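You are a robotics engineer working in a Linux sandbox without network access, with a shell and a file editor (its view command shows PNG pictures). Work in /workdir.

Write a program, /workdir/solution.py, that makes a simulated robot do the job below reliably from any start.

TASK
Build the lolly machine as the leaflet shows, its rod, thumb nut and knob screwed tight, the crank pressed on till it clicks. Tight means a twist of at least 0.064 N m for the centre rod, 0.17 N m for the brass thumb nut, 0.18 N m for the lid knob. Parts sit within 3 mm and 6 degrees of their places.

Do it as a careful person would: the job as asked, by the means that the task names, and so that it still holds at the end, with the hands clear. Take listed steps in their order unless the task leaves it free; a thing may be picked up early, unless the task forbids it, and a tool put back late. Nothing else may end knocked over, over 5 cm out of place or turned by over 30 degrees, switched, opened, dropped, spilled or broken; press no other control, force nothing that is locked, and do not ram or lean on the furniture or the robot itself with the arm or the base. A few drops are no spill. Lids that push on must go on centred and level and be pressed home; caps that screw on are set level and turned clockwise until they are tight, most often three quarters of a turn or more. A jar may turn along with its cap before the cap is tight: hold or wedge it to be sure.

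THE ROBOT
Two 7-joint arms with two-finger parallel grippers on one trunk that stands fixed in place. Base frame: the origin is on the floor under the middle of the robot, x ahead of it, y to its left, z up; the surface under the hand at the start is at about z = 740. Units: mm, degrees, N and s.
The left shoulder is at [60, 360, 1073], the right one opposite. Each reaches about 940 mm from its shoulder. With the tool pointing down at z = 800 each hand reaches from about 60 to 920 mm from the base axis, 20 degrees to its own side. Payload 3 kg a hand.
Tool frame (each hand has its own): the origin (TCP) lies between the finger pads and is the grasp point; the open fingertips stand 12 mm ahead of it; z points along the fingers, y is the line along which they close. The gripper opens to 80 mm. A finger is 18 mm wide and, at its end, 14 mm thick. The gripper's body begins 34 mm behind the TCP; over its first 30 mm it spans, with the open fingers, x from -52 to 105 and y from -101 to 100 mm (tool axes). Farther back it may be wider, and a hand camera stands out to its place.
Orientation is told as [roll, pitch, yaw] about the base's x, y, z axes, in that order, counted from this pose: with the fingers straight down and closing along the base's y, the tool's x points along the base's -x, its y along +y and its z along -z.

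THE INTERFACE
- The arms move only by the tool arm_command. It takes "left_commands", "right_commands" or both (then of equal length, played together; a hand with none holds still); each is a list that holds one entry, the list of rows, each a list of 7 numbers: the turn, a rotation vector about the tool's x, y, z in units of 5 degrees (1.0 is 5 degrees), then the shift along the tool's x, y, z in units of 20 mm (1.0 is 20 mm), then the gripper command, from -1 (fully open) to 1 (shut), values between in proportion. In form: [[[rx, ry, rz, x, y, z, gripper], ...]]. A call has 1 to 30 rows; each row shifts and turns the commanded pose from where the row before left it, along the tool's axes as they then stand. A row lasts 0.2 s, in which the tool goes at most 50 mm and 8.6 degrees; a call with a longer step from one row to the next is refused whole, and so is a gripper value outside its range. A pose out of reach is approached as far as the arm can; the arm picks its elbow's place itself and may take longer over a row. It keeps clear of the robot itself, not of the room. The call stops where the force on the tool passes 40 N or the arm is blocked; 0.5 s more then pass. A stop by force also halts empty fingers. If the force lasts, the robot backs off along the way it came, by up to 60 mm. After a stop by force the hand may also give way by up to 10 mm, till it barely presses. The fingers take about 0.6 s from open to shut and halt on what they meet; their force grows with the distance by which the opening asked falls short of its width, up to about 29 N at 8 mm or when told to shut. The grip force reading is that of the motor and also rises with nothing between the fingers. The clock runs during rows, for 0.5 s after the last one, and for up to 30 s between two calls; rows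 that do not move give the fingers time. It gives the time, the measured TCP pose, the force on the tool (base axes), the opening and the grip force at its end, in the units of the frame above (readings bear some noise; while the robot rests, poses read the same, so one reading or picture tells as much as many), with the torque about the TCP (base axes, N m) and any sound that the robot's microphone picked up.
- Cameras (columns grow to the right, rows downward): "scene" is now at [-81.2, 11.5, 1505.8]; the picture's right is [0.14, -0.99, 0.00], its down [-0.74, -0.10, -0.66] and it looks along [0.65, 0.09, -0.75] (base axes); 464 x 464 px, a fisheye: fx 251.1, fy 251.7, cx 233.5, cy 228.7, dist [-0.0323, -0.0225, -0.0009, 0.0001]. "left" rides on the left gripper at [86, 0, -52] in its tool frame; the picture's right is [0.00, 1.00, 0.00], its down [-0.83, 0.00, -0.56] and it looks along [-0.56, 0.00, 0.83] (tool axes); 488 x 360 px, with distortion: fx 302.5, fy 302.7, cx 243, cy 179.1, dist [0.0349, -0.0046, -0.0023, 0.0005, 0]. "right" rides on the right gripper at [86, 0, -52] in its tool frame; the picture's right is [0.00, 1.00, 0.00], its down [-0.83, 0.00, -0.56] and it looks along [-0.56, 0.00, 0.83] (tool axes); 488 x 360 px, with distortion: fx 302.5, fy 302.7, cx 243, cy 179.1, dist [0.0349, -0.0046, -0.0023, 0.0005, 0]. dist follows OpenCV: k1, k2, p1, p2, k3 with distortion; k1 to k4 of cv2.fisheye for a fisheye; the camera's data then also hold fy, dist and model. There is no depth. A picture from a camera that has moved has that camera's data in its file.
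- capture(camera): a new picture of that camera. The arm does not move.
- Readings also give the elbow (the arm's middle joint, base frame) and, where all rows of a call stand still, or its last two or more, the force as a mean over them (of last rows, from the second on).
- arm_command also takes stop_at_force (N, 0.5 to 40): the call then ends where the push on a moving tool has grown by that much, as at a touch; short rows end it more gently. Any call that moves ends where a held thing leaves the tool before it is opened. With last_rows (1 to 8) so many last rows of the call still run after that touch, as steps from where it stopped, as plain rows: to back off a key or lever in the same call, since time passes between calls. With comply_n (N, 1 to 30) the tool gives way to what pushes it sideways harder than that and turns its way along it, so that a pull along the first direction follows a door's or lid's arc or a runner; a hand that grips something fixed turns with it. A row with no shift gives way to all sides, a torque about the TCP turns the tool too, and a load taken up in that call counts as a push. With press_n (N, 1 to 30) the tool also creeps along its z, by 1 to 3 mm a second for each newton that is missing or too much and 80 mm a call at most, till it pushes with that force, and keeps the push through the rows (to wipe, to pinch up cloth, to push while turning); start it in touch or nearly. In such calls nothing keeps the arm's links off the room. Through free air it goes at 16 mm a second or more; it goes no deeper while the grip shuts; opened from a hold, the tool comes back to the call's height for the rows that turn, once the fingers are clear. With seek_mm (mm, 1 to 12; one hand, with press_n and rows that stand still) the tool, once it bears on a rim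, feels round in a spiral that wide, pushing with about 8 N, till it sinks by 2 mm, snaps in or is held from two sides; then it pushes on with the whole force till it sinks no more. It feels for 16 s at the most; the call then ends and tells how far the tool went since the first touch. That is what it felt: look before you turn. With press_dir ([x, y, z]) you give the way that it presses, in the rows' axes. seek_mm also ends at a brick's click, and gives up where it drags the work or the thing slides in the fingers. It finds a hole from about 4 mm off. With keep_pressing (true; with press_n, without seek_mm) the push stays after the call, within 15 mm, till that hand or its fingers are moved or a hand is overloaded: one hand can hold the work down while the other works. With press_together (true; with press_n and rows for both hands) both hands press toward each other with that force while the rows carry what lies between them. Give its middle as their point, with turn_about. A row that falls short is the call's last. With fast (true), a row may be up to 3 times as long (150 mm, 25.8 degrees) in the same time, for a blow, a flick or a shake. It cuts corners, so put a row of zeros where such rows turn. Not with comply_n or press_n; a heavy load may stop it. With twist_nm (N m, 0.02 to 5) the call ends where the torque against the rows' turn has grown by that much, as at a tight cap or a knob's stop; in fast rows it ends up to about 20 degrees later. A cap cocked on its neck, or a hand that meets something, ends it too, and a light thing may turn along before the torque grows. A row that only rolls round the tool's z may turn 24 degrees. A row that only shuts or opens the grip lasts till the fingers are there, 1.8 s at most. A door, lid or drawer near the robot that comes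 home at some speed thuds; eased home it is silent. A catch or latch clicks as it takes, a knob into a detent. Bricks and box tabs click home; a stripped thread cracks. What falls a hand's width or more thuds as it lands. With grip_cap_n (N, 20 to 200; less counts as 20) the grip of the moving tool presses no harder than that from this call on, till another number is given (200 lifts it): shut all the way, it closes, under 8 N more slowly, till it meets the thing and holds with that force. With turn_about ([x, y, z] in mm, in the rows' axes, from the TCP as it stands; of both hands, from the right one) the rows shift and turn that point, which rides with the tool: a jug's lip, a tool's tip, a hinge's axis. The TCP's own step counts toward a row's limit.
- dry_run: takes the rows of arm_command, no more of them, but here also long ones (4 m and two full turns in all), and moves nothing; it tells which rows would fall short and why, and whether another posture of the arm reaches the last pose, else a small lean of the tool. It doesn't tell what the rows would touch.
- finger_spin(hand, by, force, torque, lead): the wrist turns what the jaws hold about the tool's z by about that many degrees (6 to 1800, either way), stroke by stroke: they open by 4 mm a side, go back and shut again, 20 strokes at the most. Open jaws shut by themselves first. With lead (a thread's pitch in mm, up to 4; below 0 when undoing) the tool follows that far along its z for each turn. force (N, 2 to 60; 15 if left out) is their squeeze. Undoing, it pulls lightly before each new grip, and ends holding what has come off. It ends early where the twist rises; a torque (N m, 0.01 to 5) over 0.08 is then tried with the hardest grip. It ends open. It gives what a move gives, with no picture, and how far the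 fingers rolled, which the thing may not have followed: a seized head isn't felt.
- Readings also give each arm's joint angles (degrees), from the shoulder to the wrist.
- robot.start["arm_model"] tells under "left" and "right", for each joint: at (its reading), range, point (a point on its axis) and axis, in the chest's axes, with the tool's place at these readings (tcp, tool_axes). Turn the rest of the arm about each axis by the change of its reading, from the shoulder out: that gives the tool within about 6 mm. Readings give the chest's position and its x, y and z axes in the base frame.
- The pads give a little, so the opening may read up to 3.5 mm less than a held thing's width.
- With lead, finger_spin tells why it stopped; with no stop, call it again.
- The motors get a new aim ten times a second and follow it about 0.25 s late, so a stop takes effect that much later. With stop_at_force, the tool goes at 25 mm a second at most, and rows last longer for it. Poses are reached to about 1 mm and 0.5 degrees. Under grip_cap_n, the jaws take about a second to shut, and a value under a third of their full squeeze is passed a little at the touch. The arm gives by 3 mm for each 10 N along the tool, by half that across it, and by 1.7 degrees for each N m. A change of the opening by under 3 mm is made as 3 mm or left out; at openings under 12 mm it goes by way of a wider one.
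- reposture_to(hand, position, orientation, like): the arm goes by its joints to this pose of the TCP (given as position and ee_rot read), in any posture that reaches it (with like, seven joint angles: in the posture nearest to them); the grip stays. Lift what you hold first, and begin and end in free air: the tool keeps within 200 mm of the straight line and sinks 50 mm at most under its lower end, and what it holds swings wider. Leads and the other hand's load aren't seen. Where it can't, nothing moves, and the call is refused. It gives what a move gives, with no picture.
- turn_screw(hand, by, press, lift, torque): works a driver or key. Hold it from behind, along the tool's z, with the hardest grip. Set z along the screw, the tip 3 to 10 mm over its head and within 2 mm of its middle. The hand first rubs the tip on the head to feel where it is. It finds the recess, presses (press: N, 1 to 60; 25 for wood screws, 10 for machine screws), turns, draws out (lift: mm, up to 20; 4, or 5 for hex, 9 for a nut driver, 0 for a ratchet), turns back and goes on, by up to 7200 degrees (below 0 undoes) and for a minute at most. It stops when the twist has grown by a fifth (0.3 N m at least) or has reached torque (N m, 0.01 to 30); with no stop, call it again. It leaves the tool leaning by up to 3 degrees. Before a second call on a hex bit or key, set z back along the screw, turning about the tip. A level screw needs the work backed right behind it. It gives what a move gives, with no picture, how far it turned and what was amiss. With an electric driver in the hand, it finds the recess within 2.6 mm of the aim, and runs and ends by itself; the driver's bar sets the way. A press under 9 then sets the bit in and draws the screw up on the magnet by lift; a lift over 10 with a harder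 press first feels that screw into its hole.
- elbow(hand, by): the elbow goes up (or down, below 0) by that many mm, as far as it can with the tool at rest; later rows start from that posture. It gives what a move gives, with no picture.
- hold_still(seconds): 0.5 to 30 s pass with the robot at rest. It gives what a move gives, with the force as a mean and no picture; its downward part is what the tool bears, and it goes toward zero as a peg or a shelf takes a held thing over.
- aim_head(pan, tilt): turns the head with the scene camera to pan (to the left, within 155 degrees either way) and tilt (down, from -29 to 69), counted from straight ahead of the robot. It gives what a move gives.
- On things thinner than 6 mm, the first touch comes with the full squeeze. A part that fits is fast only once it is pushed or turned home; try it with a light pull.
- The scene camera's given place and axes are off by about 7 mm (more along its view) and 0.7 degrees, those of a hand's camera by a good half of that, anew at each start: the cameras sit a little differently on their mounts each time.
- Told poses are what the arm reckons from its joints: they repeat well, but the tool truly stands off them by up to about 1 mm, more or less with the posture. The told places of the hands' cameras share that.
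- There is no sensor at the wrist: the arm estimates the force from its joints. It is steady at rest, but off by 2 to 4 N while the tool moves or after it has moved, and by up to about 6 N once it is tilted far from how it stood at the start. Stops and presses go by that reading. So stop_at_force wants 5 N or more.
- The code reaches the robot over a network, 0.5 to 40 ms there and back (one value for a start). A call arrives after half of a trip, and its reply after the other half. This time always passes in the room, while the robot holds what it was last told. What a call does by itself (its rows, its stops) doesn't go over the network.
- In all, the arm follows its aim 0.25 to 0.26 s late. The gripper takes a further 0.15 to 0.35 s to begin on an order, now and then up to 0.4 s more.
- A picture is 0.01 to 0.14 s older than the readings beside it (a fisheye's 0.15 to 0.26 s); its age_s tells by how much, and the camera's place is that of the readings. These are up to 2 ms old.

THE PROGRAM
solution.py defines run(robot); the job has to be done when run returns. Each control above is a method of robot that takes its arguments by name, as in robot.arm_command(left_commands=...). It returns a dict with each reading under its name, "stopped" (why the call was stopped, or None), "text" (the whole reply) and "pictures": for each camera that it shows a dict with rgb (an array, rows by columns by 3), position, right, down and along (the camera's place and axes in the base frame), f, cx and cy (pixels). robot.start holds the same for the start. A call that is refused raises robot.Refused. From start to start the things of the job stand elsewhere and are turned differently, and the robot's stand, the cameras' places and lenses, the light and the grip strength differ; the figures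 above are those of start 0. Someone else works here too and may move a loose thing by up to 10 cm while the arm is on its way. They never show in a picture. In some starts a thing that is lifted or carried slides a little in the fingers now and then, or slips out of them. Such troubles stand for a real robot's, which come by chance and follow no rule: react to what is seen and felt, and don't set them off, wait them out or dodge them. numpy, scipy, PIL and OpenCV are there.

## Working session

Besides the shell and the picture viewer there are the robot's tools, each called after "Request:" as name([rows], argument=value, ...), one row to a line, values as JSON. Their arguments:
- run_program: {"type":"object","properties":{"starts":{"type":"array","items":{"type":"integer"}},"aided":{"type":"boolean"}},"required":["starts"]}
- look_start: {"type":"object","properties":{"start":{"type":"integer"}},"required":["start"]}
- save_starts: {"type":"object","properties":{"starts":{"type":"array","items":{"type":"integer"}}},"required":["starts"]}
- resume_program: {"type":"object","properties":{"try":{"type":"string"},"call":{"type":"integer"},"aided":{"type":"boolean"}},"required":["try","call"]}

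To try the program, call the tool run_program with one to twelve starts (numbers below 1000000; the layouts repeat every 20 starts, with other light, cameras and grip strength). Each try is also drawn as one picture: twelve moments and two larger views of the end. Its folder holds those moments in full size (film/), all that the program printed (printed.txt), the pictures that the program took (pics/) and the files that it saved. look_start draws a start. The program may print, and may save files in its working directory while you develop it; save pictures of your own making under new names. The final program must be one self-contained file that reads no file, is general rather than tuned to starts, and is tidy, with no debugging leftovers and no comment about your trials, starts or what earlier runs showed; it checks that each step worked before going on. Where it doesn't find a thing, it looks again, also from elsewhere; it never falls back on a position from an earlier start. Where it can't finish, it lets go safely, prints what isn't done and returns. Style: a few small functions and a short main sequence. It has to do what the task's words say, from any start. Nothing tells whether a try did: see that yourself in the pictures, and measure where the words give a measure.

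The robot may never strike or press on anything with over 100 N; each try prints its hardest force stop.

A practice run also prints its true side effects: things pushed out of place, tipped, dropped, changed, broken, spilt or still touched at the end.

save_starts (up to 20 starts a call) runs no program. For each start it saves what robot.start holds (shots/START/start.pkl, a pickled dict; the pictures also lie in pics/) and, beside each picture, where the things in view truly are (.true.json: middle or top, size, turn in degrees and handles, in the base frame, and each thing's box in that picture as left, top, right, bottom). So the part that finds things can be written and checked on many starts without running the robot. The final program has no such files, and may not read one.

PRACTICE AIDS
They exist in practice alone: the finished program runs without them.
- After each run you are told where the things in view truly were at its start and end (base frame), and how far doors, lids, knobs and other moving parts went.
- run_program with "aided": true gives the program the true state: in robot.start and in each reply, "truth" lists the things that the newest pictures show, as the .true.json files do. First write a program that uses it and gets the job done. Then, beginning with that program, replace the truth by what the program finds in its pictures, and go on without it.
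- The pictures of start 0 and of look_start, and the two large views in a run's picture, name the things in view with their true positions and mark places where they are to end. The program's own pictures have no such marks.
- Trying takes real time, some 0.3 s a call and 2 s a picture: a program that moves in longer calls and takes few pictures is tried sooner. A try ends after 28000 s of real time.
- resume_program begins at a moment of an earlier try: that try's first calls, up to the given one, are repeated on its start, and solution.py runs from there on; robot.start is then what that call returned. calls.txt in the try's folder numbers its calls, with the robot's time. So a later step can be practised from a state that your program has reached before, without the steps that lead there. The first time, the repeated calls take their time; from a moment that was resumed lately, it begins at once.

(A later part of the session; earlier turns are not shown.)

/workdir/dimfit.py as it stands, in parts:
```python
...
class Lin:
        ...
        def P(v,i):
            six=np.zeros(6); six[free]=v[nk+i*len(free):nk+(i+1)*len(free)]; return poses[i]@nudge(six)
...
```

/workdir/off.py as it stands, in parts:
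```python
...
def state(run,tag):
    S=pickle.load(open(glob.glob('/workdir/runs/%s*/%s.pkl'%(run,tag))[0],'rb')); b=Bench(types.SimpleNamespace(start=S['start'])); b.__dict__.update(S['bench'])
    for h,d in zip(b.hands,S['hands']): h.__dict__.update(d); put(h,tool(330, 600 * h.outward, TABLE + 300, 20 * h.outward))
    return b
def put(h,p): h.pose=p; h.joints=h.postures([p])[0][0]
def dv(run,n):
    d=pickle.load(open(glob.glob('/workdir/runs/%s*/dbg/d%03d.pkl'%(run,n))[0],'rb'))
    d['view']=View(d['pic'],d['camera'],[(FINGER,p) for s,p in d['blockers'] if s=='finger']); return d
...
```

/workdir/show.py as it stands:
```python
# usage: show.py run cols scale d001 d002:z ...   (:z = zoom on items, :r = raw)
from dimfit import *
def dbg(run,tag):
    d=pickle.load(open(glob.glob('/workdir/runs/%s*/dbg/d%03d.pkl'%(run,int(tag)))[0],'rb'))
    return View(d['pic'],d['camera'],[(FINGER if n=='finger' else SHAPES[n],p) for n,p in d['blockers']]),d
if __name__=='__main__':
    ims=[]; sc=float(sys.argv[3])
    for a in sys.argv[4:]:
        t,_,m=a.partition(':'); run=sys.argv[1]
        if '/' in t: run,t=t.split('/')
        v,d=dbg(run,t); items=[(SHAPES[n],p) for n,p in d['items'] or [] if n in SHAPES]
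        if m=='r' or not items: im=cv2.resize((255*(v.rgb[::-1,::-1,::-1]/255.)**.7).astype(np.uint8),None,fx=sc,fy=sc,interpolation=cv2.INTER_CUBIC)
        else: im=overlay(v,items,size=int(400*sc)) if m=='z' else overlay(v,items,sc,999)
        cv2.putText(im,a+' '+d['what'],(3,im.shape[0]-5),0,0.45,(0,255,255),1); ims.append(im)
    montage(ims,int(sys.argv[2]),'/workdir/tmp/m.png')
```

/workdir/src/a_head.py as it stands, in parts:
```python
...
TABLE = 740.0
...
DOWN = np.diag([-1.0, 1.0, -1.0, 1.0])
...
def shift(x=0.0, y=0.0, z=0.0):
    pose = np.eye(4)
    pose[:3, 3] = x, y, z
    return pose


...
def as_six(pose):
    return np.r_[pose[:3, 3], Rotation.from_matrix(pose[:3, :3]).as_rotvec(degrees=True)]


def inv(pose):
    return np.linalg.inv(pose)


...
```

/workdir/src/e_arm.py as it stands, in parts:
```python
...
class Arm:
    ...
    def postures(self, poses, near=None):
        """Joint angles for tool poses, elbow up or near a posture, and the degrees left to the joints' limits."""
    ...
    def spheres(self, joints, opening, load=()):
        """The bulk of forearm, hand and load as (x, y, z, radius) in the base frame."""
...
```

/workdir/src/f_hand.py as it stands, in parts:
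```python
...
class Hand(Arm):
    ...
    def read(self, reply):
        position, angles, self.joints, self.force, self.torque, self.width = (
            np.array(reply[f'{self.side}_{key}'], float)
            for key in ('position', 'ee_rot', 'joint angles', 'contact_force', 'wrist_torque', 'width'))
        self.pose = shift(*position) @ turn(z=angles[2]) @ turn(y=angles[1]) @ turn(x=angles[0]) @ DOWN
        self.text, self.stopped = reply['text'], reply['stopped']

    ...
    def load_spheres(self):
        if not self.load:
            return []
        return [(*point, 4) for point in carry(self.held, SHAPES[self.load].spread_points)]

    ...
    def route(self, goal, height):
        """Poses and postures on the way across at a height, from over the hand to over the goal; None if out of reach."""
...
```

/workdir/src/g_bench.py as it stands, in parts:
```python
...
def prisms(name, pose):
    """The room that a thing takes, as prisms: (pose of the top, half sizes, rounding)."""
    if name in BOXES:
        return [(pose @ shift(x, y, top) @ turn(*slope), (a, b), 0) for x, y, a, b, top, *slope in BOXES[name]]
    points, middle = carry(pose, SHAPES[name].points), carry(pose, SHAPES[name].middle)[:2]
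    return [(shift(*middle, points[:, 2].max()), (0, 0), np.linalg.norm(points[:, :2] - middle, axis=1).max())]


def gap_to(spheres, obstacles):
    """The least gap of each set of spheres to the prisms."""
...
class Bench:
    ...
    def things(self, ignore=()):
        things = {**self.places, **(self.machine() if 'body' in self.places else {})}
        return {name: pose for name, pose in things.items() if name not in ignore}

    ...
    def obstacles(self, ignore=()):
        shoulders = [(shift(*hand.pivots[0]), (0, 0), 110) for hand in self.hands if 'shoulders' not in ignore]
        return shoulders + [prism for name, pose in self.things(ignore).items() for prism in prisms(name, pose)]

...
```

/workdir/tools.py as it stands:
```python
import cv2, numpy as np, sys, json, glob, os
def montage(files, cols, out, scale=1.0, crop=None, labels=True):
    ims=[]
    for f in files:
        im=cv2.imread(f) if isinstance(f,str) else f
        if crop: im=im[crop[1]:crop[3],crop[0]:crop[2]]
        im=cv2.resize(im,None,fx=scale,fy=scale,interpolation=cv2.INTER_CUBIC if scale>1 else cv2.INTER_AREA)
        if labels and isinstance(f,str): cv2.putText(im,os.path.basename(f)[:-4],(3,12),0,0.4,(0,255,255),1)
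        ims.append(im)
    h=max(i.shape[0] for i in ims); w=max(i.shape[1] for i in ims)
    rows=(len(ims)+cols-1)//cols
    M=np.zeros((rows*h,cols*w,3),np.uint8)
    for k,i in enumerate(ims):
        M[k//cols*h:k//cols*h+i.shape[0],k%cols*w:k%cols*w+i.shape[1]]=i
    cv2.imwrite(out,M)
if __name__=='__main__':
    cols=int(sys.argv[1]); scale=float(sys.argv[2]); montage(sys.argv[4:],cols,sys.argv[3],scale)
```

```bash
cd /workdir && cat src/l_build* src/z_main*
```

```text
# How far from its seat each part is lined up; and, if the hand can't follow it all the way, from where it is let slide.
STARTS = dict(dish=20, chute=66, coin=38, crank=14, rod=20, bowl=195, rotor=191, guard=171, seat=170, globe=160, plate=65,
              nut=47, lid=61, knob=27)
SLIDES = {'chute': 42, 'coin': 13, 'rotor': 62, 'guard': 48}
Thread = collections.namedtuple('Thread', 'pitch turns torque')
THREADS = {'rod': Thread(1.0, 6, 0.11), 'nut': Thread(1.25, 6, 0.25), 'knob': Thread(1.25, 3, 0.26)}


def measure_machine(bench, view):
    """The machine's place as a picture has it, if that should show enough of it."""
    body, shape = bench.places['body'], machine_shape(*bench.built)
    if view.count(shape, body) < 60:
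        return body
    pose, edges = refit([view], shape, body, (3, 3, 0, 0, 0, 2), body, grid(span(12, 1.5), span(12, 1.5), [0], [0], [0], span(12, 3)))
    debug('machine', '', view, [(n, pose @ inv(body) @ p) for n, p in bench.machine().items()], as_six(inv(body) @ pose)[[0, 1, 5]], edges)
    if edges < 0.24:
        raise Trouble('the machine is not where it was')
    return pose


def way_in(bench, name):
    """The frame at a part's seat whose z points back along the way that the part goes in."""
    return bench.places['body'] @ SEATS[name] @ turn(x=90 * (name == 'crank'))


def offset(bench, name, pose):
    """How far a part is beside its way in, and how far along it from its seat."""
    return (inv(way_in(bench, name)) @ pose)[:3, 3]


def before_seat(bench, name, gap, aside=(0, 0)):
    return shift(*way_in(bench, name)[:3, :3] @ (*aside, gap)) @ bench.places['body'] @ SEATS[name]


def side_view(bench, hand):
    """The other hand's picture of the load, across the first camera's line of sight and placed by the machine in it."""
    pose, body = hand.pose @ hand.held, bench.places['body']
    view = bench.look_at(pose[:3, 3], 230, yaw_of(hand.pose @ DOWN) + np.outer((-1, 1), 90 + span(45, 15)).ravel(), -40)
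    seen = measure_machine(bench, view.behind((SHAPES[hand.load], pose)))
    return view.seen_from(body @ inv(seen) @ view.camera).behind(*view.blockers, (machine_shape(*bench.built), body))


def line_up(bench, hand, gap, from_side=False):
    """Holds the load at a gap from its seat, going by pictures that show both."""
    view = hand.look()
    measure_load(hand, [view])
    bench.places['body'] = measure_machine(bench, view.behind((SHAPES[hand.load], hand.pose @ hand.held)))
    if from_side or hand.load == 'rod':
        measure_load(hand, [view, side_view(bench, hand)])
    hand.settle(aim_for(hand, before_seat(bench, hand.load, gap)))


def fetch(bench, name):
    make_ready(bench, name)
    plan = plan_fitting(bench, name)
    debug('plan', name, None, None, plan.hand.side, plan.take, plan.put, [grip is plan.grip for grip in GRIPS[name]].index(True))
    take(bench, name, plan)
    start = shift(*STARTS[name] * way_in(bench, name)[:3, 2]) @ plan.goal
    bench.travel(plan.hand, shift(z=max(TABLE + 140 - start[2, 3], 15)) @ start @ plan.grip.pose)
    if start[2, 3] < TABLE + 120:
        line_up(bench, plan.hand, STARTS[name])
    return plan.hand


def feed_in(bench, hand):
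    """Brings the load to its seat or its thread; where it catches, it backs off and tries a little to the side."""
    name, caught, misses = hand.load, np.inf, 0
    end = THREADS[name].pitch * THREADS[name].turns if name in THREADS else SLIDES.get(name, 0)
    to_camera, stride = yaw_of(inv(way_in(bench, name)) @ hand.pose), 1.0 if name in ('dish', 'plate', 'lid') else 0.55
    for peck in range(32):
        gap = offset(bench, name, hand.pose @ hand.held)[2]
        debug('fed', name, None, None, offset(bench, name, hand.pose @ hand.held), hand.force, misses)
        missed = peck and gap < end - 4.5
        if not missed and gap < end + (12 if name in SLIDES else 3):
            return
        misses, caught = (0, np.inf) if missed else (0, gap) if gap < caught - 3 else (misses + 1, min(gap, caught))
        if stride * misses ** 0.5 > 2.9:
            break
        aside = carry(turn(z=to_camera + 137.5 * (misses - 1)), (stride * misses ** 0.5, 0, 0))[:2]
        back = STARTS[name] if missed else min(gap + 4, STARTS[name])
        hand.reach(shift(*(back - gap) * way_in(bench, name)[:3, 2]) @ hand.pose, speed=50)
        if misses % 6 == 0:
            line_up(bench, hand, back, (missed or misses) and name != 'crank')
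        hand.settle(aim_for(hand, before_seat(bench, name, back, aside)))
        goal = aim_for(hand, before_seat(bench, name, SLIDES.get(name, end - 6), aside))
        hand.move(goal, speed=8 if misses or back < 70 else 25, stop_at_force=5)
    raise Trouble(f'the {name} does not go in')


def slot_in(bench, hand):
    """Enters a plate corner first, along the slot's back wall, and lowers it as far as the fingers can follow."""
    corner = [(-17.5, -2, 4, 11), (-17.5, -2, -4.5, 11), (-17.5, 1, -4.5, 11), (-25.2, 1, -4.5, 11),
              (-25.8, 1, -5, 6), (-25.8, 0.6, -6, 3), (-25, 0, -8, 0)]
    name = hand.load
    for attempt in range(4):
        line_up(bench, hand, STARTS[name], attempt > 0)
        mouth = bench.places['body'] @ shift(0, -53.4, 82)
        path = [aim_for(hand, mouth @ shift(x, y, z) @ turn(y=-lean) @ shift(x=25)) for x, y, z, lean in corner]
        hand.settle(path[0])
        if not any(hand.move(pose, speed=25, stop_at_force=10) for pose in path[1:]):
            hand.move(aim_for(hand, before_seat(bench, name, SLIDES[name])), speed=25, stop_at_force=8)
        debug('slotted', name, None, None, offset(bench, name, hand.pose @ hand.held), hand.force)
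        if not hand.stopped:
            return
        hand.reach(shift(z=12) @ hand.pose, speed=50)
    raise Trouble(f'the {name} does not enter its slot')


def brace(bench, hand):
    """Backs the body with the other hand's fingertips."""
    other, back = bench.other(hand), bench.places['body'][:3, 1]
    room, pose = plan_brace(bench, hand, aim_for(hand, before_seat(bench, 'crank', 0)))
    debug('brace', '', None, None, room, as_six(inv(bench.places['body']) @ pose @ inv(DOWN)))
    bench.travel(other, shift(*15 * back) @ pose, 0)
    other.move(shift(*-2 * back) @ pose, speed=15, stop_at_force=5)


def push_till_click(hand, way, reach):
    """Pushes in small steps, then eases off; tells whether there was a click."""
    start, forces = hand.pose, []
    for _ in range(reach):
        hand.play([np.r_[2 * way @ hand.pose[:3, :3], 0, 0, 0]])
        debug('push', '', None, None, (hand.pose - start)[:3, 3] @ way, hand.force @ way, hand.force)
        forces.append(-hand.force @ way)
        if 'snap' in hand.text or hand.stopped or forces[-1] > 33 or (hand.pose - start)[:3, 3] @ way > reach:
            break
    clicked = 'snap' in hand.text
    if not clicked and max(forces) < 13:
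        hand.reach(shift(*-15 * way) @ start, speed=40)
        raise Trouble('the crank is not on its shaft')
    hand.stay(2, press_n=1, press_dir=list(way @ hand.pose[:3, :3]))
    return clicked


def press_on(bench, hand):
    """Pushes the crank on its shaft until it clicks: in the grip, or if it slides there, with the shut fingers."""
    brace(bench, hand)
    feed_in(bench, hand)
    back, other, holding = bench.places['body'][:3, 1], bench.other(hand), hand.pose
    clicked = 'snap' in hand.text or push_till_click(hand, back, 11)
    release(bench, hand)
    if not clicked:
        hand.reach(shift(*-28 * back - 7 * UP) @ holding, speed=60)
        hand.grip(0)
        clicked = push_till_click(hand, back, 36)
        hand.reach(shift(*-10 * back) @ hand.pose, speed=60)
    if clicked:
        bench.loose.remove('crank')
    lift_off(hand)
    other.reach(shift(*15 * back) @ other.pose, speed=80)
    bench.park(other)


def tighten(bench, hand):
    """Screws the load down until the twist is reached twice running."""
    name, thread, tight = hand.load, THREADS[hand.load], 0
    x, y, lowest = hand.pose[:3, 3] - offset(bench, name, hand.pose @ hand.held) * UP
    bench.places[name], hand.load, opening = hand.pose @ hand.held, None, float(hand.width) + 10
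    for _ in range(thread.turns + 3):
        try:
            hand.call('finger_spin', hand=hand.side, by=45 if tight else 720, force=25, torque=thread.torque, lead=thread.pitch)
            tight = (tight + 1) * ('rose to the torque' in hand.text)
            debug('spun', name, None, None, as_six(inv(shift(x, y, lowest)) @ hand.pose @ DOWN), hand.joints[6])
            if 'nothing' in hand.text:
                raise Trouble(f'the fingers lost the {name}')
        finally:
            hand.grip(opening)
        if tight == 2:
            return bench.loose.remove(name)
        hand.settle(tool(x, y, max(hand.pose[2, 3], lowest), yaw_of(hand.pose @ DOWN)))
    raise Trouble(f'the {name} does not get tight')


def view_machine(bench, name, sides=(-1, 1)):
    """A picture of a part's seat, from in front if it is there, which also brings the machine's place up to date."""
    seat = SEATS.get(name, shift(y=-1))
    yaws = 90 + np.outer(sides, np.arange(10, 50 if seat[1, 3] else 180, 15)).ravel()
    view = bench.look_at(centre(name, bench.places['body'] @ seat), 165 + SHAPES[name].radius, yaw_of(bench.places['body']) + yaws)
    bench.places['body'] = measure_machine(bench, view.behind((SHAPES[name], bench.places['body'] @ seat)) if name in SEATS else view)
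    return view


def inspect(bench, name):
    """Looks for a part at its seat, on its way in or cocked; tells how far it is from its seat, if it is there."""
    views, shape, least = [], SHAPES[name], {'chute': 0.33, 'coin': 0.34, 'crank': 0.37, 'seat': 0.5, 'globe': 0.25}.get(name, 0.43)
    for sides in (-1, 1), [-1], [1]:
        views.append(view_machine(bench, name, sides).behind((machine_shape(*bench.built), bench.places['body'])))
        seat, nudges = before_seat(bench, name, 0), grid([0], [0], np.arange(0, SLIDES.get(name, 0) + 12, 0.5))
        pose, edges = refit(views[-1:], shape, seat, (0.6, 0.6, 0.6, 0.5, 0.5), way_in(bench, name), nudges)
        debug('inspect', name, views[-1], [*bench.machine().items(), (name, pose)], as_six(inv(seat) @ pose), edges)
        if edges > least:
            bench.places[name] = pose
            return abs(offset(bench, name, pose)[2])
    nudges = grid(span(6, 2), span(6, 2), (2, 5, 8), span(15, 5), span(15, 5))
    pose, edges = refit(views, shape, seat, (2, 2, 2, 3, 3), way_in(bench, name), nudges)
    for view in views: debug('cocked', name, view, [(name, pose)], as_six(inv(seat) @ pose), edges)
    if edges > min(least + 0.1, 0.52):
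        bench.places[name] = pose
        return np.linalg.norm(carry(pose, shape.hull) - carry(seat, shape.hull), axis=1).max()
    return None


def make_ready(bench, name):
    """Moves a part, or what hems it in, until it lies so that a hand has room to take it for fitting."""
    for _ in range(8):
        room = room_to_fit(bench, name)
        if room > -3:
            return
        moved, plan = name, plan_setting(bench, name)
        if not plan or plan.take < -3:
            moved, plan = plan_clearing(bench, name) or (moved, plan)
            if moved == name and place_body(bench):
                continue
        debug('not ready', name, None, None, room, bench.places[name][2, :3], moved, *(plan and (plan.hand.side, plan.take, plan.put, plan.goal[2, :3]) or ()))
        if room > -14 and (not plan or plan.take < room):
            return
        if not plan:
            raise Trouble(f'the {name} lies so that no hand can take it')
        take(bench, moved, plan)
        set_down(bench, plan.hand, plan.goal)
        if not make_sure(bench, moved, centre(moved, plan.goal), leans_of(moved)):
            raise Trouble(f'the {moved} did not stay where it was put')
    raise Trouble(f'the {name} does not stay upright')


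def in_machine(bench, name):
    return np.hypot(*offset(bench, name, bench.places[name])[:2]) < 12 and offset(bench, name, bench.places[name])[2] < STARTS[name]


def accept(bench, name, gap):
    """Counts a part as fitted if it is seen at its seat and, where it has to be, is fastened."""
    if gap is not None and gap < 2.8 and name not in bench.loose:
        del bench.places[name]
        bench.built.append(name)
    return name in bench.built


def take_again(bench, name):
    """Takes hold of a part that has got part of the way in; unless it is screwed or pressed on, it is lifted."""
    plan, place = plan_fitting(bench, name), bench.places[name]
    plan = plan._replace(place=place @ turn(z=yaw_of(inv(place) @ plan.goal)))
    (grasp if name in ('crank', *THREADS) else take)(bench, name, plan)
    return plan.hand


def install(bench, name):
    hand = (take_again if in_machine(bench, name) else fetch)(bench, name)
    if name == 'crank':
        press_on(bench, hand)
    else:
        (slot_in if name in ('chute', 'coin') else feed_in)(bench, hand)
        bench.park(bench.other(hand))
        (tighten if name in THREADS else release)(bench, hand)
        lift_off(hand)
    if not accept(bench, name, inspect(bench, name)):
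        raise Trouble(f'the {name} is not fast in its place')


def place_body(bench, name='body'):
    """Stands the machine where there is room to go on, while it is light enough to lift; tells whether it was moved."""
    plan = 'coin' not in bench.built and plan_siting(bench)
    if plan:
        take(bench, name, plan)
        set_down(bench, plan.hand, plan.goal)
    view_machine(bench, name)
    if plan and not alike(plan.grip.pose, DOWN):
        place_body(bench)
    return bool(plan)


class Stuck(Exception):
    """There is no way to go on."""


def free_hands(bench):
    """Draws in an arm that is at full stretch, and puts back what the hands hold."""
    for hand in bench.hands:
        if hand.joints[3] < 45:
            hand.move(shift(*50 * unit(hand.pivots[0] - hand.pose[:3, 3])) @ hand.pose, stop_at_force=6)
        if hand.load:
            set_down(bench, hand, hand.origin)


def take_stock(bench, name):
    """Frees the hands and finds the machine and a part again; tells whether the part has ended up fitted."""
    free_hands(bench)
    near = centre(name, bench.places[name])
    near_seat = name in SEATS and np.hypot(*(near - centre(name, before_seat(bench, name, 0)))[:2]) < 15
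    try:
        view_machine(bench, 'body')
    except Trouble:
        search(bench, 'body', bench.places['body'][:3, 3], [upright('body')])
        if name != 'body':
            place_body(bench)
    if name == 'body':
        return False
    if bench.touched != name and bench.touched in bench.to_fit():
        search(bench, bench.touched, centre(bench.touched, bench.places[bench.touched]), leans_of(bench.touched))
    gap = inspect(bench, name) if near_seat else None
    if gap is None and not (name in SLOTS and search_holder(bench, name)):
        search(bench, name, near, leans_of(name))
    return accept(bench, name, gap)


def persist(bench, step, name):
    """Carries out a step; after trouble it takes stock and tries again."""
    for attempt in range(8):
        try:
            if not (attempt and take_stock(bench, name)):
                step(bench, name)
            return
        except Trouble as trouble:
            debug('TROUBLE', str(trouble), None, None, getattr(trouble, 'pose', np.eye(4))[:3, 3])
            if isinstance(trouble, Slip):
                bench.places[trouble.name] = on_table(*centre(trouble.name, trouble.pose)[:2]) @ upright(trouble.name)
    raise Stuck(f'the {name} could not be fitted')

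def clear_away(bench):
    """Puts down whatever is held and takes both hands out of the way."""
    with contextlib.suppress(Trouble):
        free_hands(bench)
    for hand in bench.hands:
        with contextlib.suppress(Trouble):
            if hand.load:
                hand.move(shift(z=TABLE - hand.pose[2, 3]) @ hand.pose, speed=25, stop_at_force=6)
                release(bench, hand)
            bench.park(hand)


def run(robot):
    bench = Bench(robot)
    try:
        find_things(bench)
        persist(bench, place_body, 'body')
        for name in SEATS:
            persist(bench, install, name)
        print('The lolly machine is built.')
    except (Trouble, Stuck) as reason:
        print(f'Stopped: {reason}. Not fitted:', ', '.join(bench.to_fit()))
    clear_away(bench)
```

```bash
cd /workdir && ./lr 052_start251 0 200 200 70; cat runs/052_start251/printed.txt | head
```

```text
[44 42s] calibrated   [ 0.18 -0.68 -0.43 -0.34 -0.02 -0.07  0.99 -0.86 -0.84 -0.17 -0.42  0.4   0.11  0.09  0.36 -0.   -0.13 -0.04]
[44 42s] calibrated   [ 0.01  0.01 -0.01  0.01 -0.01 -0.01  0.12 -0.05  0.03 -0.03 -0.06  0.01 -0.02  0.08  0.25  0.04 -0.09 -0.18]
[50 70s] search globe d001 0.97
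[63 88s] closer globe d002 0.46 0.34 [0. 0. 1.] [ 814.08 -253.62  790.4 ]
[64 90s] SURVEY OFF holder [-0.08  3.1   0.03  0.    0.   -1.55]
[64 90s] site   215.27 [695. 240.] -165.0 51.92 54.19 [  0.   0. 119.   0.   0. 160.]
[71 129s] measure body d005 [ 0.04 -0.38  0.11  0.    0.    0.02] 0.7 0.7
[75 134s] measure body d006 [0.08 0.04 0.24 0.   0.   0.12] 0.71 0.7
[81 140s] gripped body  5.2 6 [-0.9 -2.5 -1.8]
[83 140s] load body d007 [0.26 0.46 0.03 0.06 0.07 0.19] 0.69 0.69 5.2 
[88 146s] load body d008 [-0.2   0.15 -0.4  -0.29 -1.84 -4.5 ] 0.33 0.66 5.2 
[90 150s] set down body  [-0.41 -0.13  0.38 -0.14 -0.09  0.07] [ 0.  -1.  -1.4]
[96 157s] TRUTH body [  0.03 -27.41  58.  ] yaw 0.34 tilt 0 [  0. 117.] @ 96
[97 158s] plan dish  left 22.92 32.38 0
[102 167s] measure dish d010 [ 0.48 -0.53 -0.01  0.    0.    0.  ] 0.52 0.52
[106 171s] measure dish d011 [ 0.13 -0.02  0.03  0.    0.    0.  ] 0.53 0.51
[112 177s] gripped dish  40.6 42 [ 1.  -0.2  0.4]
[114 178s] load dish d012 [ 0.16  1.05  0.56 -0.2   0.08 -0.04] 0.44 0.68 40.6 
[119 185s] load dish d013 [-0.01 -0.14 -0.01 -0.13 -0.01 -0.02] 0.55 0.64 40.6 
[123 190s] fed dish  [ 0.13  0.24 20.54] [ 0.5 -1.5 -1. ] 0
[126 191s] load dish d015 [-0.01 -0.01  0.1   0.19 -0.03 -0.01] 0.64 0.7 40.6 
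[135 200s]    > arm_command stopped in row 15 (left hand): TOUCH
[135 200s] fed dish  [-0.12 -0.24  0.64] [-0.2 -0.6 -1.5] 0
[141 207s] inspect dish d018 [ 0.07  0.15  0.35  0.09 -0.11 -0.  ] 0.64
[141 207s] TRUTH body [  0.04 -27.1   58.  ] yaw 0.54 tilt 0 [  0. 117.] @ 141
[141 207s] TRUTH dish [  0.33 -86.04  17.  ] yaw -118.46 tilt 0 [ 8. 26.] @ 141
[142 208s] not ready chute  -7.9 [0.   0.28 0.96] chute left -0.39 48.07 [0.   0.28 0.96]
[147 223s] measure chute d019 [ 0.29  0.11 -0.03  0.   -0.06 -0.22] 0.61 0.62
[151 227s] measure chute d020 [-0.46  0.15 -0.03 -0.    0.04  0.14] 0.5 0.5
[157 233s] gripped chute  44.5 27.8 [ 1.4 -1.  -2.7]
[159 234s] load chute d021 [ 1.18 -0.21  1.84 -0.87 17.33  0.48] 0.03 0.18 44.5 
[164 242s] load chute d022 [-0.33  0.01 -0.22  3.47  5.99 26.49] 0.18 0.35 44.5 
[166 246s]    > arm_command stopped in row 5 (left hand): TOUCH
[166 246s] set down chute  [-0.48  2.21  6.06  0.13 -0.17 -0.13] [ 1.5 -3.7 -3.5]
[166 246s] TROUBLE something lies under the chute  [0. 0. 0.]
[167 246s] NOW chute [677.0, 423.0, 763.0] 119.0 24 @ 167
[167 246s] tight travel left  4
[167 246s] TROUBLE the left hand finds no clear way  [0. 0. 0.]
[168 246s] tight travel left  4
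[168 246s] TROUBLE the left hand finds no clear way  [0. 0. 0.]
[169 246s] tight travel left  4
[169 246s] TROUBLE the left hand finds no clear way  [0. 0. 0.]
[170 246s] tight travel left  4
[170 246s] TROUBLE the left hand finds no clear way  [0. 0. 0.]
[171 246s] tight travel left  4
[171 246s] TROUBLE the left hand finds no clear way  [0. 0. 0.]
[172 246s] tight travel left  4
[172 246s] TROUBLE the left hand finds no clear way  [0. 0. 0.]
[173 246s] tight travel left  4
[173 246s] TROUBLE the left hand finds no clear way  [0. 0. 0.]
[174 246s] FAILED the chute could not be fitted
[177 249s] snap  d023
[179 250s] snap  d024
[180 250s] TRUTH chute [ -28.52 -181.87   23.  ] yaw -75.46 tilt 24 [ 1. 45.] @ 180
```

View /workdir/runs/052_start251/film.png

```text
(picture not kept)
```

```bash
cd /workdir && cat src/g_bench*
```

```text
# ---------------------------------------------------------------- the bench

def prisms(name, pose):
    """The room that a thing takes, as prisms: (pose of the top, half sizes, rounding)."""
    if name in BOXES:
        return [(pose @ shift(x, y, top) @ turn(*slope), (a, b), 0) for x, y, a, b, top, *slope in BOXES[name]]
    points, middle = carry(pose, SHAPES[name].points), carry(pose, SHAPES[name].middle)[:2]
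    return [(shift(*middle, points[:, 2].max()), (0, 0), np.linalg.norm(points[:, :2] - middle, axis=1).max())]


def gap_to(spheres, obstacles):
    """The least gap of each set of spheres to the prisms."""
    gap = np.full(len(spheres), 999.0)
    for pose, half, rounding in obstacles:
        local = carry(inv(pose), spheres[..., :3])
        aside = np.maximum(np.linalg.norm(np.maximum(abs(local[..., :2]) - half, 0), axis=-1) - rounding, 0)
        gap = np.minimum(gap, (np.hypot(aside, np.maximum(local[..., 2], 0)) - spheres[..., 3]).min(1))
    return gap


def gap_between(spheres, others):
    """The least gap of each set of spheres to one other set."""
    distance = np.linalg.norm(spheres[:, :, None, :3] - others[:, :3], axis=-1)
    return (distance - spheres[:, :, None, 3] - others[:, 3]).min((1, 2))


class Bench:
    """What is known of the things on the table, and the two hands that work among them."""

    def __init__(self, robot):
        self.hands = [Hand(robot, side) for side in ('left', 'right')]
        self.places, self.built, self.failed_grips, self.area, self.touched = {}, [], [], None, None
        self.loose = {'crank', *THREADS}

    def other(self, hand):
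        return self.hands[hand is self.hands[0]]

    def machine(self):
        body = self.places['body']
        return {'body': body, **{name: body @ SEATS[name] for name in self.built}}

    def to_fit(self):
        return [name for name in SEATS if name not in self.built]

    def supposing(self, gone=(), built=(), **places):
        """A copy to plan with, in which some things are gone, fitted or in other places."""
        trial = copy.copy(self)
        trial.built = [*self.built, *built]
        trial.places = {name: pose for name, pose in (self.places | places).items() if name not in (*gone, *built)}
        return trial

    def things(self, ignore=()):
        things = {**self.places, **(self.machine() if 'body' in self.places else {})}
        return {name: pose for name, pose in things.items() if name not in ignore}

    def shapes(self, ignore=()):
        return [(SHAPES[name], pose) for name, pose in self.things(ignore).items()]

    def obstacles(self, ignore=()):
        shoulders = [(shift(*hand.pivots[0]), (0, 0), 110) for hand in self.hands if 'shoulders' not in ignore]
        return shoulders + [prism for name, pose in self.things(ignore).items() for prism in prisms(name, pose)]

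    def rate(self, hand, poses, opening, ignore=(), beside=None):
        """How much room, in mm or degrees, the arm has at each tool pose and on its way down to it."""
        poses = np.array(poses)
        joints, slack = hand.postures(poses)
        spheres = hand.spheres(joints, opening)
        apart = gap_between(spheres, self.other(hand).rest_bulk) - 70 if beside is None else gap_between(spheres, beside)
        slack = np.minimum(slack, hand.postures(shift(z=130) @ poses, joints)[1])
        obstacles = self.obstacles(ignore)
        forearm = 4 * (gap_to(spheres[:, -6:], obstacles) - 6)  # unlike the hand, it cannot feel its way
        return np.min([np.where(slack > -2, slack, -99), 12 + abs(joints[:, 5]), apart, gap_to(spheres, obstacles), forearm], 0)

    def way(self, hand, goal):
        """A hand's route to a goal at the lowest height that clears everything; None if none does."""
        options, other = [(4, None)], self.other(hand).bulk()
        for height in np.arange(max(min(hand.pose[2, 3], goal[2, 3]), TABLE + 140), TABLE + 520, 30):
            route = hand.route(goal, height)
            if route:
                spheres = hand.spheres(route[1], hand.width, hand.load_spheres())
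                apart = gap_between(spheres, other)
                apart = apart.min() + max(26 - max(min(apart[[0, -1]]), 10), 0)
                options.append((min(gap_to(spheres, self.obstacles()).min(), apart, 25), route))
                if options[-1][0] == 25:
                    break
        if options[-1][0] < 25: debug('tight travel', hand.side, None, None, max(option[0] for option in options))
        return max(options, key=lambda option: option[0])[1]

    def lowered(self, hand, poses, joints, goal):
        """A route that rises only where something is in the way: a load is carried low, where a fall does little harm."""
        spheres = hand.spheres(joints, hand.width, hand.load_spheres())
        obstacles = [*self.obstacles(['shoulders']), (shift(z=TABLE + 5), (2000, 2000), 0)]
        heights = poses[:, 2, 3] - sum(5 * (gap_to(spheres - (0, 0, drop, 0), obstacles) > 25) for drop in range(5, 500, 5))
        heights[[0, -1]] = np.maximum(heights[[0, -1]], (hand.pose[2, 3], goal[2, 3]))
        apart = abs(np.arange(len(poses)) - np.arange(len(poses))[:, None])
        heights = (heights - 60 * np.maximum(apart - 1, 0)).max(1)
        return [shift(z=height - pose[2, 3]) @ pose for height, pose in zip(heights, poses)]

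    def travel(self, hand, goal, opening=None):
        """Takes a hand to a pose; the jaws move on the way down."""
        route = self.way(hand, goal)
        if route is None:
            raise Trouble(f'the {hand.side} hand finds no clear way')
        if hand.load:
            hand.reach(*self.lowered(hand, *route, goal), speed=80 if hand.load == 'body' else 180)
        else:
            hand.reach(*route[0])
        hand.opening = hand.opening if opening is None else opening
        hand.reach(goal, speed=140)

    def park(self, hand):
        """Takes a hand out of the way, and there brings its elbow back up if that has drifted."""
        if hand.miss(hand.rest) > 20:
            self.travel(hand, hand.rest)
        if hand.drifted():
            debug('drift', hand.side, None, None, hand.joints)
            with contextlib.suppress(Trouble):
                hand.call('reposture_to', hand=hand.side, position=hand.rest[:3, 3].tolist(),
                          orientation=[0, 0, float(yaw_of(hand.rest @ DOWN))], like=hand.rest_joints.tolist())
            debug('drift', hand.side, None, None, hand.joints)

    def make_way(self, hand):
        """Readies an empty hand for work, with the other one parked unless that holds something."""
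        if not self.other(hand).load:
            self.park(self.other(hand))
            if hand.drifted():
                self.park(hand)

    def look_at(self, point, distance, yaws=range(0, 360, 30), tilt=0):
        """A picture of a point, from as near to the given distance as a free hand has room for."""
        options = []
        for hand, extra, lean in itertools.product([hand for hand in self.hands if not hand.load], (0, 40, 80, 160), (0, 25)):
            back = shift(*-carry(hand.mount, (0, 0, distance + extra)))
            poses = [tool(*point, yaw, max(tilt - lean, -40)) @ back for yaw in yaws]
            beside = self.other(hand).bulk() if self.other(hand).load else None
            for pose, room in zip(poses, self.rate(hand, poses, 80, beside=beside)):
                options.append((min(room, 22) - extra / 20 - lean / 4 - hand.miss(pose) / 200, hand, pose))
        for _, hand, pose in sorted([option for option in options if option[0] > -10], key=lambda option: -option[0]):
            self.make_way(hand)
            if self.way(hand, pose):
                self.travel(hand, pose, 80)
                return hand.look()
        raise Trouble('no camera can be brought to look there')

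    def free(self, name, poses):
        """The gap to the other things at each of a thing's poses on the table; below 0 outside the area in use."""
        corners = carry(poses[0], SHAPES[name].hull)[:, :2]
        corners = corners[np.pad(ConvexHull(corners).vertices, (0, 1), 'wrap')]
        along = np.r_[0, np.cumsum(np.linalg.norm(np.diff(corners, axis=0), axis=1))]
        rim = [(*(np.interp(mark, along, column) for column in corners.T), TABLE) for mark in np.arange(0, along[-1], 10)]
        spheres = moved_spheres(poses @ inv(poses[0]), np.pad(rim, ((0, 0), (0, 1))))
        outside = (spheres[..., :2] @ self.area[:, :2].T + self.area[:, 2]).max((1, 2))
        return np.where(outside > 5, -1, gap_to(spheres, self.obstacles([name])))


# ---------------------------------------------------------------- finding things
```

```bash
cd /workdir && ls runs/052_start251/ | head -50; cat off.py | head -80; tail -22 runs/052_start251/calls.txt | cut -c1-200; cat dev/m1.py; cat dev/h.py | head -120
```

```text
body.pkl
calls.txt
dbg
dish.pkl
film
film.png
log.txt
pics
printed.txt
solution.py
survey.pkl
trouble.pkl
import glob,pickle,time,sys,types
exec(''.join(open(f).read() for f in sorted(glob.glob('/workdir/src/[a-y]_*.py'))))
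np.set_printoptions(suppress=True,linewidth=200,precision=1)
from tools import montage
import dimfit as _d
true_pose,survey_data,NAMES=_d.true_pose,_d.survey,_d.NAMES
LAY=pickle.load(open('/workdir/tmp/layouts.pkl','rb'))
def debug(*a): pass
def mkbench(k):
    r=types.SimpleNamespace(start=pickle.load(open('/workdir/shots/%d/start.pkl'%k,'rb')))
    b=Bench(r); b.places={n:true_pose(t) for n,t in LAY[k].items()}; return b
def state(run,tag):
    S=pickle.load(open(glob.glob('/workdir/runs/%s*/%s.pkl'%(run,tag))[0],'rb')); b=Bench(types.SimpleNamespace(start=S['start'])); b.__dict__.update(S['bench'])
    for h,d in zip(b.hands,S['hands']): h.__dict__.update(d); put(h,tool(330, 600 * h.outward, TABLE + 300, 20 * h.outward))
    return b
def put(h,p): h.pose=p; h.joints=h.postures([p])[0][0]
def dv(run,n):
    d=pickle.load(open(glob.glob('/workdir/runs/%s*/dbg/d%03d.pkl'%(run,n))[0],'rb'))
    d['view']=View(d['pic'],d['camera'],[(FINGER,p) for s,p in d['blockers'] if s=='finger']); return d
import re,os
def entries(pat,what):
    for f in sorted(glob.glob('/workdir/runs/%s*/log.txt'%pat)):
        run=f.split('/')[-2]
        for l in open(f):
            m=re.match(r'\[(\d+) \d+s\] (%s) (\w*) d(\d+)'%what,l)
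            if m: yield run,m.group(2),m.group(3),int(m.group(4)),l
def draw(v,name,pose,zoom=4):
    im=cv2.resize(v.rgb[...,::-1],None,fx=zoom,fy=zoom,interpolation=cv2.INTER_CUBIC)
    px=v.edge_points(SHAPES[name],inv(v.camera)@pose)[1]
    for p in px: cv2.circle(im,tuple(((p+.5)*zoom).astype(int)),1,(0,255,0),-1)
    c=((v.project(centre(name,pose)))*zoom).astype(int); r=int(SHAPES[name].radius*302/np.linalg.norm(v.camera[:3,3]-centre(name,pose))*zoom*1.1)
    return cv2.resize(cv2.getRectSubPix(im,(2*r,2*r),tuple(c.astype(float))),(260,260),interpolation=cv2.INTER_AREA)
def fullbench(k):
    b=mkbench(k); b.places['coin']=b.places['holder']@SLOTS['coin']; b.places['rod']=b.places['holder']@SLOTS['rod']
    b.area=ConvexHull(np.concatenate([carry(p,s.hull)[:,:2] for s,p in b.shapes()])).equations; return b
def plot(b,title='',red=(),extra=()):
    im=np.full((330,480,3),255,np.uint8); px=lambda P:((np.asarray(P)[...,:2]-(600,0))[...,[1,0]]*-.42+(240,165)).astype(int)
    for m,P in [*extra,*b.things().items()]:
        col=(0,0,255) if m in red else (200,200,200) if any(P is e[1] for e in extra) else (90,90,90)
        for x in px(carry(P,SHAPES[m].points)): cv2.circle(im,tuple(map(int,x)),0,col)
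        if m not in b.built: cv2.putText(im,m[:3],tuple(map(int,px(centre(m,P))+(8,0))),0,.35,(200,80,0))
    cv2.putText(im,title,(2,325),0,.45,(255,0,0)); im[-1]=im[:,-1]=0; return im
def sheet(ims,cols):
    while len(ims)%cols: ims.append(ims[0]*0)
    cv2.imwrite('/workdir/tmp/m.png',np.vstack([np.hstack(ims[i:i+cols]) for i in range(0,len(ims),cols)]))
def randbench(seed):
    "layout seed%20 with the loose parts and the body put down anew"
    b=fullbench(seed%20); rng=np.random.default_rng(seed)
    if seed<20: return b
    loose={n:b.places.pop(n) for n in ['body',*SEATS] if n not in SLOTS}; area=b.area
    pool={n:[true_pose(LAY[k][n]) for k in range(20)] for n in loose}
    for n,p in loose.items():
        for _ in range(500):
            q=pool[n][rng.integers(20)]; c=q[:2,3]+rng.normal(0,40,2)
            P=shift(*c)@turn(z=rng.uniform(0,360))@shift(*-p[:2,3])@p
            b.area=np.array([(0,0,-1.)])
            if b.free(n,P[None])[0]>17 and 360<c[0]<830: break
        b.places[n]=P
    b.area=ConvexHull(np.concatenate([carry(p,s.hull)[:,:2] for s,p in b.shapes()])).equations; return b
def survey_views(run):
    import json
    h=mkbench(0).hands[0]; views=[]
    for f in [f for f in sorted(glob.glob('/workdir/runs/%s/pics/[0-9][0-9][0-9]_*t.png'%run)) if '/000_' not in f][:10]:
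        p=json.load(open(f[:-3]+'json')); p['rgb']=cv2.imread(f)[...,::-1].copy(); c=shift(*p['position'])
        c[:3,:3]=Rotation.from_matrix(np.transpose([p[k] for k in ('right','down','along')])).as_matrix()
        views.append(View(p,c,[(FINGER,c@inv(h.mount)@x) for x in h.fingers()]))
    return views
160 235.1 s arm_command
161 240.7 s arm_command
162 241.6 s arm_command
163 242.3 s arm_command
164 242.3 s capture
165 244.6 s arm_command
166 246.1 s arm_command
167 246.2 s capture
168 246.3 s capture
169 246.4 s capture
170 246.5 s capture
171 246.7 s capture
172 246.8 s capture
173 246.9 s capture
174 247.0 s capture
175 248.1 s hold_still
176 248.8 s arm_command
177 248.8 s capture
178 249.6 s arm_command
179 249.6 s capture
180 249.6 s capture
181 251.9 s aim_head
def run(robot):
    bench=begin(robot,STATE)
    try:
        if not STATE or 'survey' in STATE: persist(bench,place_body,'body'); tell(bench,'body'); save(bench,'body')
        for name in SEATS:
            if name not in bench.built: persist(bench,install,name); tell(bench,'body',name); save(bench,name)
        for h in bench.hands: bench.park(h)
        say('DONE')
    except Exception as t:
        import traceback
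        say('FAILED',t if isinstance(t,(Trouble,Stuck)) else traceback.format_exc()); save(bench,'trouble')
        for h in bench.hands: snap(h)
        bench.hands[0].robot.capture(camera='scene'); tell(bench,[n for n in SEATS if n not in bench.built][0])
    robot.aim_head(pan=120,tilt=-20)
STATE=None
import pickle,time,os,glob
np.set_printoptions(suppress=True,precision=2,linewidth=200)
NAMES={'lolly machine body':'body','catch dish':'dish','chute plate':'chute','coin mechanism':'coin','crank handle':'crank','centre rod':'rod','feed bowl':'bowl','portion rotor':'rotor','rotor guard':'guard','globe seat':'seat','clear globe':'globe','globe top plate':'plate','brass thumb nut':'nut','domed lid':'lid','lid knob':'knob','timber parts holder':'holder','lolly machine leaflet':'leaflet'}
DEV=dict(n=0,calls=0,clock=0,truth={},log=open('log.txt','a',buffering=1))
def fmt(v): return str(round(float(v),2)) if isinstance(v,(float,np.floating)) else str(v)
def say(*a): print('[%d %.0fs]'%(DEV['calls'],DEV['clock']),*map(fmt,a),file=DEV['log'])
def debug(what,name,view,items,*info):
    tag=''
    if view is not None:
        DEV['n']+=1; tag='d%03d'%DEV['n']; os.makedirs('dbg',exist_ok=True)
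        pickle.dump(dict(pic=dict(rgb=view.rgb,f=view.focal[0],fy=view.focal[1],cx=view.centre[0],cy=view.centre[1],dist=view.dist),camera=view.camera,items=items,what=what,
            blockers=[('finger' if s is FINGER else ([k for k in SHAPES if SHAPES[k] is s]+['body'])[0],p) for s,p in view.blockers],truth=dict(DEV['truth'])),open('dbg/'+tag+'.pkl','wb'))
    say(what,name,tag,*info)
    if what=='TROUBLE':
        DEV['spy'].capture(camera='scene'); DEV['troubles']=DEV.get('troubles',0)+1
        for n in SHAPES:
            if ' '+n in name and n in DEV['truth']: t=DEV['truth'][n]; say('NOW',n,t['centre'],t['yaw'],t['tilt'],'@',t['call'])
        if DEV['troubles']>9: raise Stuck('dev limit')
class Spy:
    def __init__(s,robot): s.r=robot; s.start=robot.start; s.Refused=robot.Refused
    def __getattr__(s,k):
        def f(**a):
            rep=getattr(s.r,k)(**a); DEV['calls']+=1; DEV['clock']=rep.get('clock',DEV['clock'])
            for t in rep.get('truth') or []: DEV['truth'][NAMES.get(t['name'])]={**t,'call':DEV['calls']}
            extra=[l for l in rep['text'].split('\n') if not l.startswith(('left_','right_','chest','head','clock','left joints','right joints','stops so far','hardest press'))]
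            if extra and k!='capture': say('   >',k,' | '.join(extra).replace('the force on the tool changed by as much as was asked; the commanded pose now lies on the row\'s line, as far along as the tool got','TOUCH'))
            return rep
        return f
def true_pose(t):
    n=NAMES[t['name']]; c=t['centre']; b=shift(*c)@turn(z=t['yaw'])
    if n=='body': return on_table(*c[:2],t['yaw'])@shift(0,27)
    if n=='chute': return shift(*c[:2],751.7)@turn(z=t['yaw'])@turn(x=16)@shift(0,9,-14)
    if n=='coin': return shift(*c[:2],770.5)@turn(z=t['yaw'])@turn(x=t['tilt']-90)@shift(0,10,-23)
    if n=='crank': return b@turn(x=14)@shift(0,11,0)
    if n=='rod': return shift(*c[:2],746)
    return on_table(*c[:2],t['yaw'])
def tell(bench,*names):
    for n in names:
        t=DEV['truth'].get(n)
        if t: say('TRUTH',n,carry(inv(bench.places['body']),t['centre']),'yaw',wrap(t['yaw']-yaw_of(bench.places['body'])),'tilt',t['tilt'],np.array(t['foot_top_z'])-740,'@',t['call'])
def begin(robot,state=None):
    robot=DEV['spy']=Spy(robot)
    if state:
        S=pickle.load(open(glob.glob('/workdir/runs/'+state.replace('#',os.getcwd().split('start')[-1]))[0],'rb')); robot.start={**S['start'],**{k:v for k,v in robot.start.items() if k not in('pictures','arm_model')}}; DEV['start']=S['start']
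        bench=Bench(robot); bench.__dict__.update(S['bench']); DEV['calls']=S['calls']
        for h,d in zip(bench.hands,S['hands']): h.__dict__.update(d)
        return bench
    DEV['start']=robot.start; bench=Bench(robot)
    find_things(bench); save(bench,'survey')
    k=int(os.getcwd().split('start')[-1])%20
    for n,t in pickle.load(open('/workdir/tmp/layouts.pkl','rb'))[k].items():
        e=as_six(inv(true_pose(t))@bench.places[n])
        if np.linalg.norm(e[:3])>2.5 or n in KEYED and abs(e[5])>3: say('SURVEY OFF',n,e)
    return bench
def save(bench,tag):
    bench.hands[0].call('hold_still',seconds=0.5)
    pickle.dump(dict(start=DEV['start'],bench={k:v for k,v in bench.__dict__.items() if k!='hands'},calls=DEV['calls'],hands=[{k:h.__dict__[k] for k in('mount','opening','load','held','origin')} for h in bench.hands]),open(tag+'.pkl','wb'))
    say('SAVED',tag)
def snap(hand,what='snap',items=()):
    debug(what,'',hand.look(),list(items))
```

```bash
cd /workdir && python3 show.py 052_start251 3 1 19:r 20:r 21:r 22:r 21 22 && echo ok
```

```text
ok
```

View /workdir/tmp/m.png

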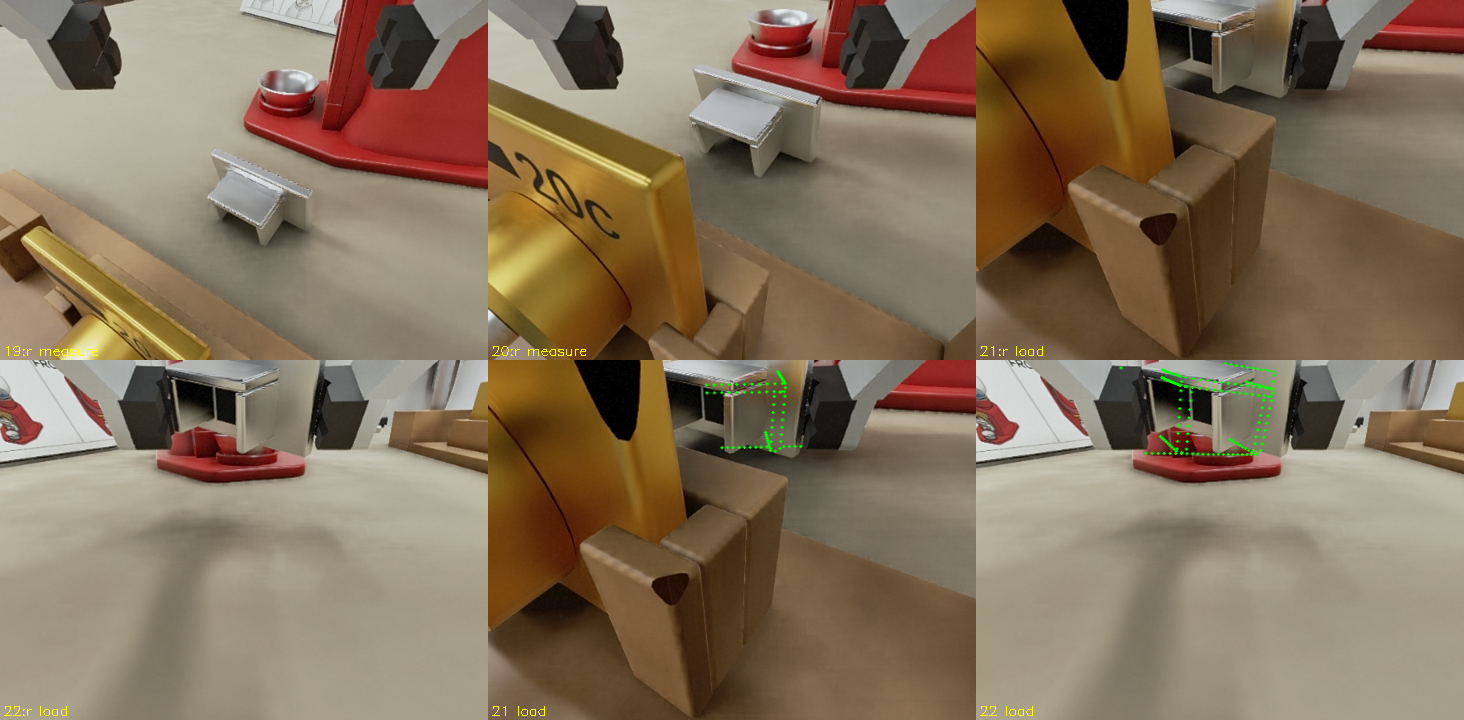

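```bash
cd /workdir && cat > tmp/x.py <<'E'
exec(open('off.py').read())
b=state('052_start251','trouble'); h=b.hands[0]
d=dv('052_start251',23); P=d['camera']@inv(h.mount); put(h,P); h.width=44.5
print(as_six(P@DOWN),h.joints,h.postures([P])[1],h.range.T)
goal=shift(z=25)@h.origin@inv(h.held); print(as_six(goal@DOWN),h.postures([goal]))
for height in np.arange(TABLE+140,TABLE+520,30):
    r=h.route(goal,height)
    if not r: print(height,None); continue
    s=h.spheres(r[1],h.width,h.load_spheres())
    print(height,{n:round(gap_to(s,prisms(n,p)).min()) for n,p in b.things().items() if gap_to(s,prisms(n,p)).min()<25},gap_to(s,b.obstacles()).round())
E
OMP_NUM_THREADS=1 python3 - < tmp/x.py
```

```text
[ 675.7   431.2   762.1   -40.27  -23.05 -111.47] [ -16.55   54.22    2.8    82.25   26.3    73.92 -145.41] [44.78] [[-164.  -99. -164.    6. -164.  -33. -209.]
 [ 164.   99.  164.  174.  164.  179.  119.]]
[561.18 297.95 779.55  -0.76 -38.84   1.26] (array([[ 22.67,  37.9 , -12.87, 147.67,   1.9 , -42.73,  14.62]]), array([-9.73]))
880.0 None
910.0 None
940.0 None
970.0 None
1000.0 None
1030.0 None
1060.0 None
1090.0 None
1120.0 None
1150.0 None
1180.0 None
1210.0 None
1240.0 None
```

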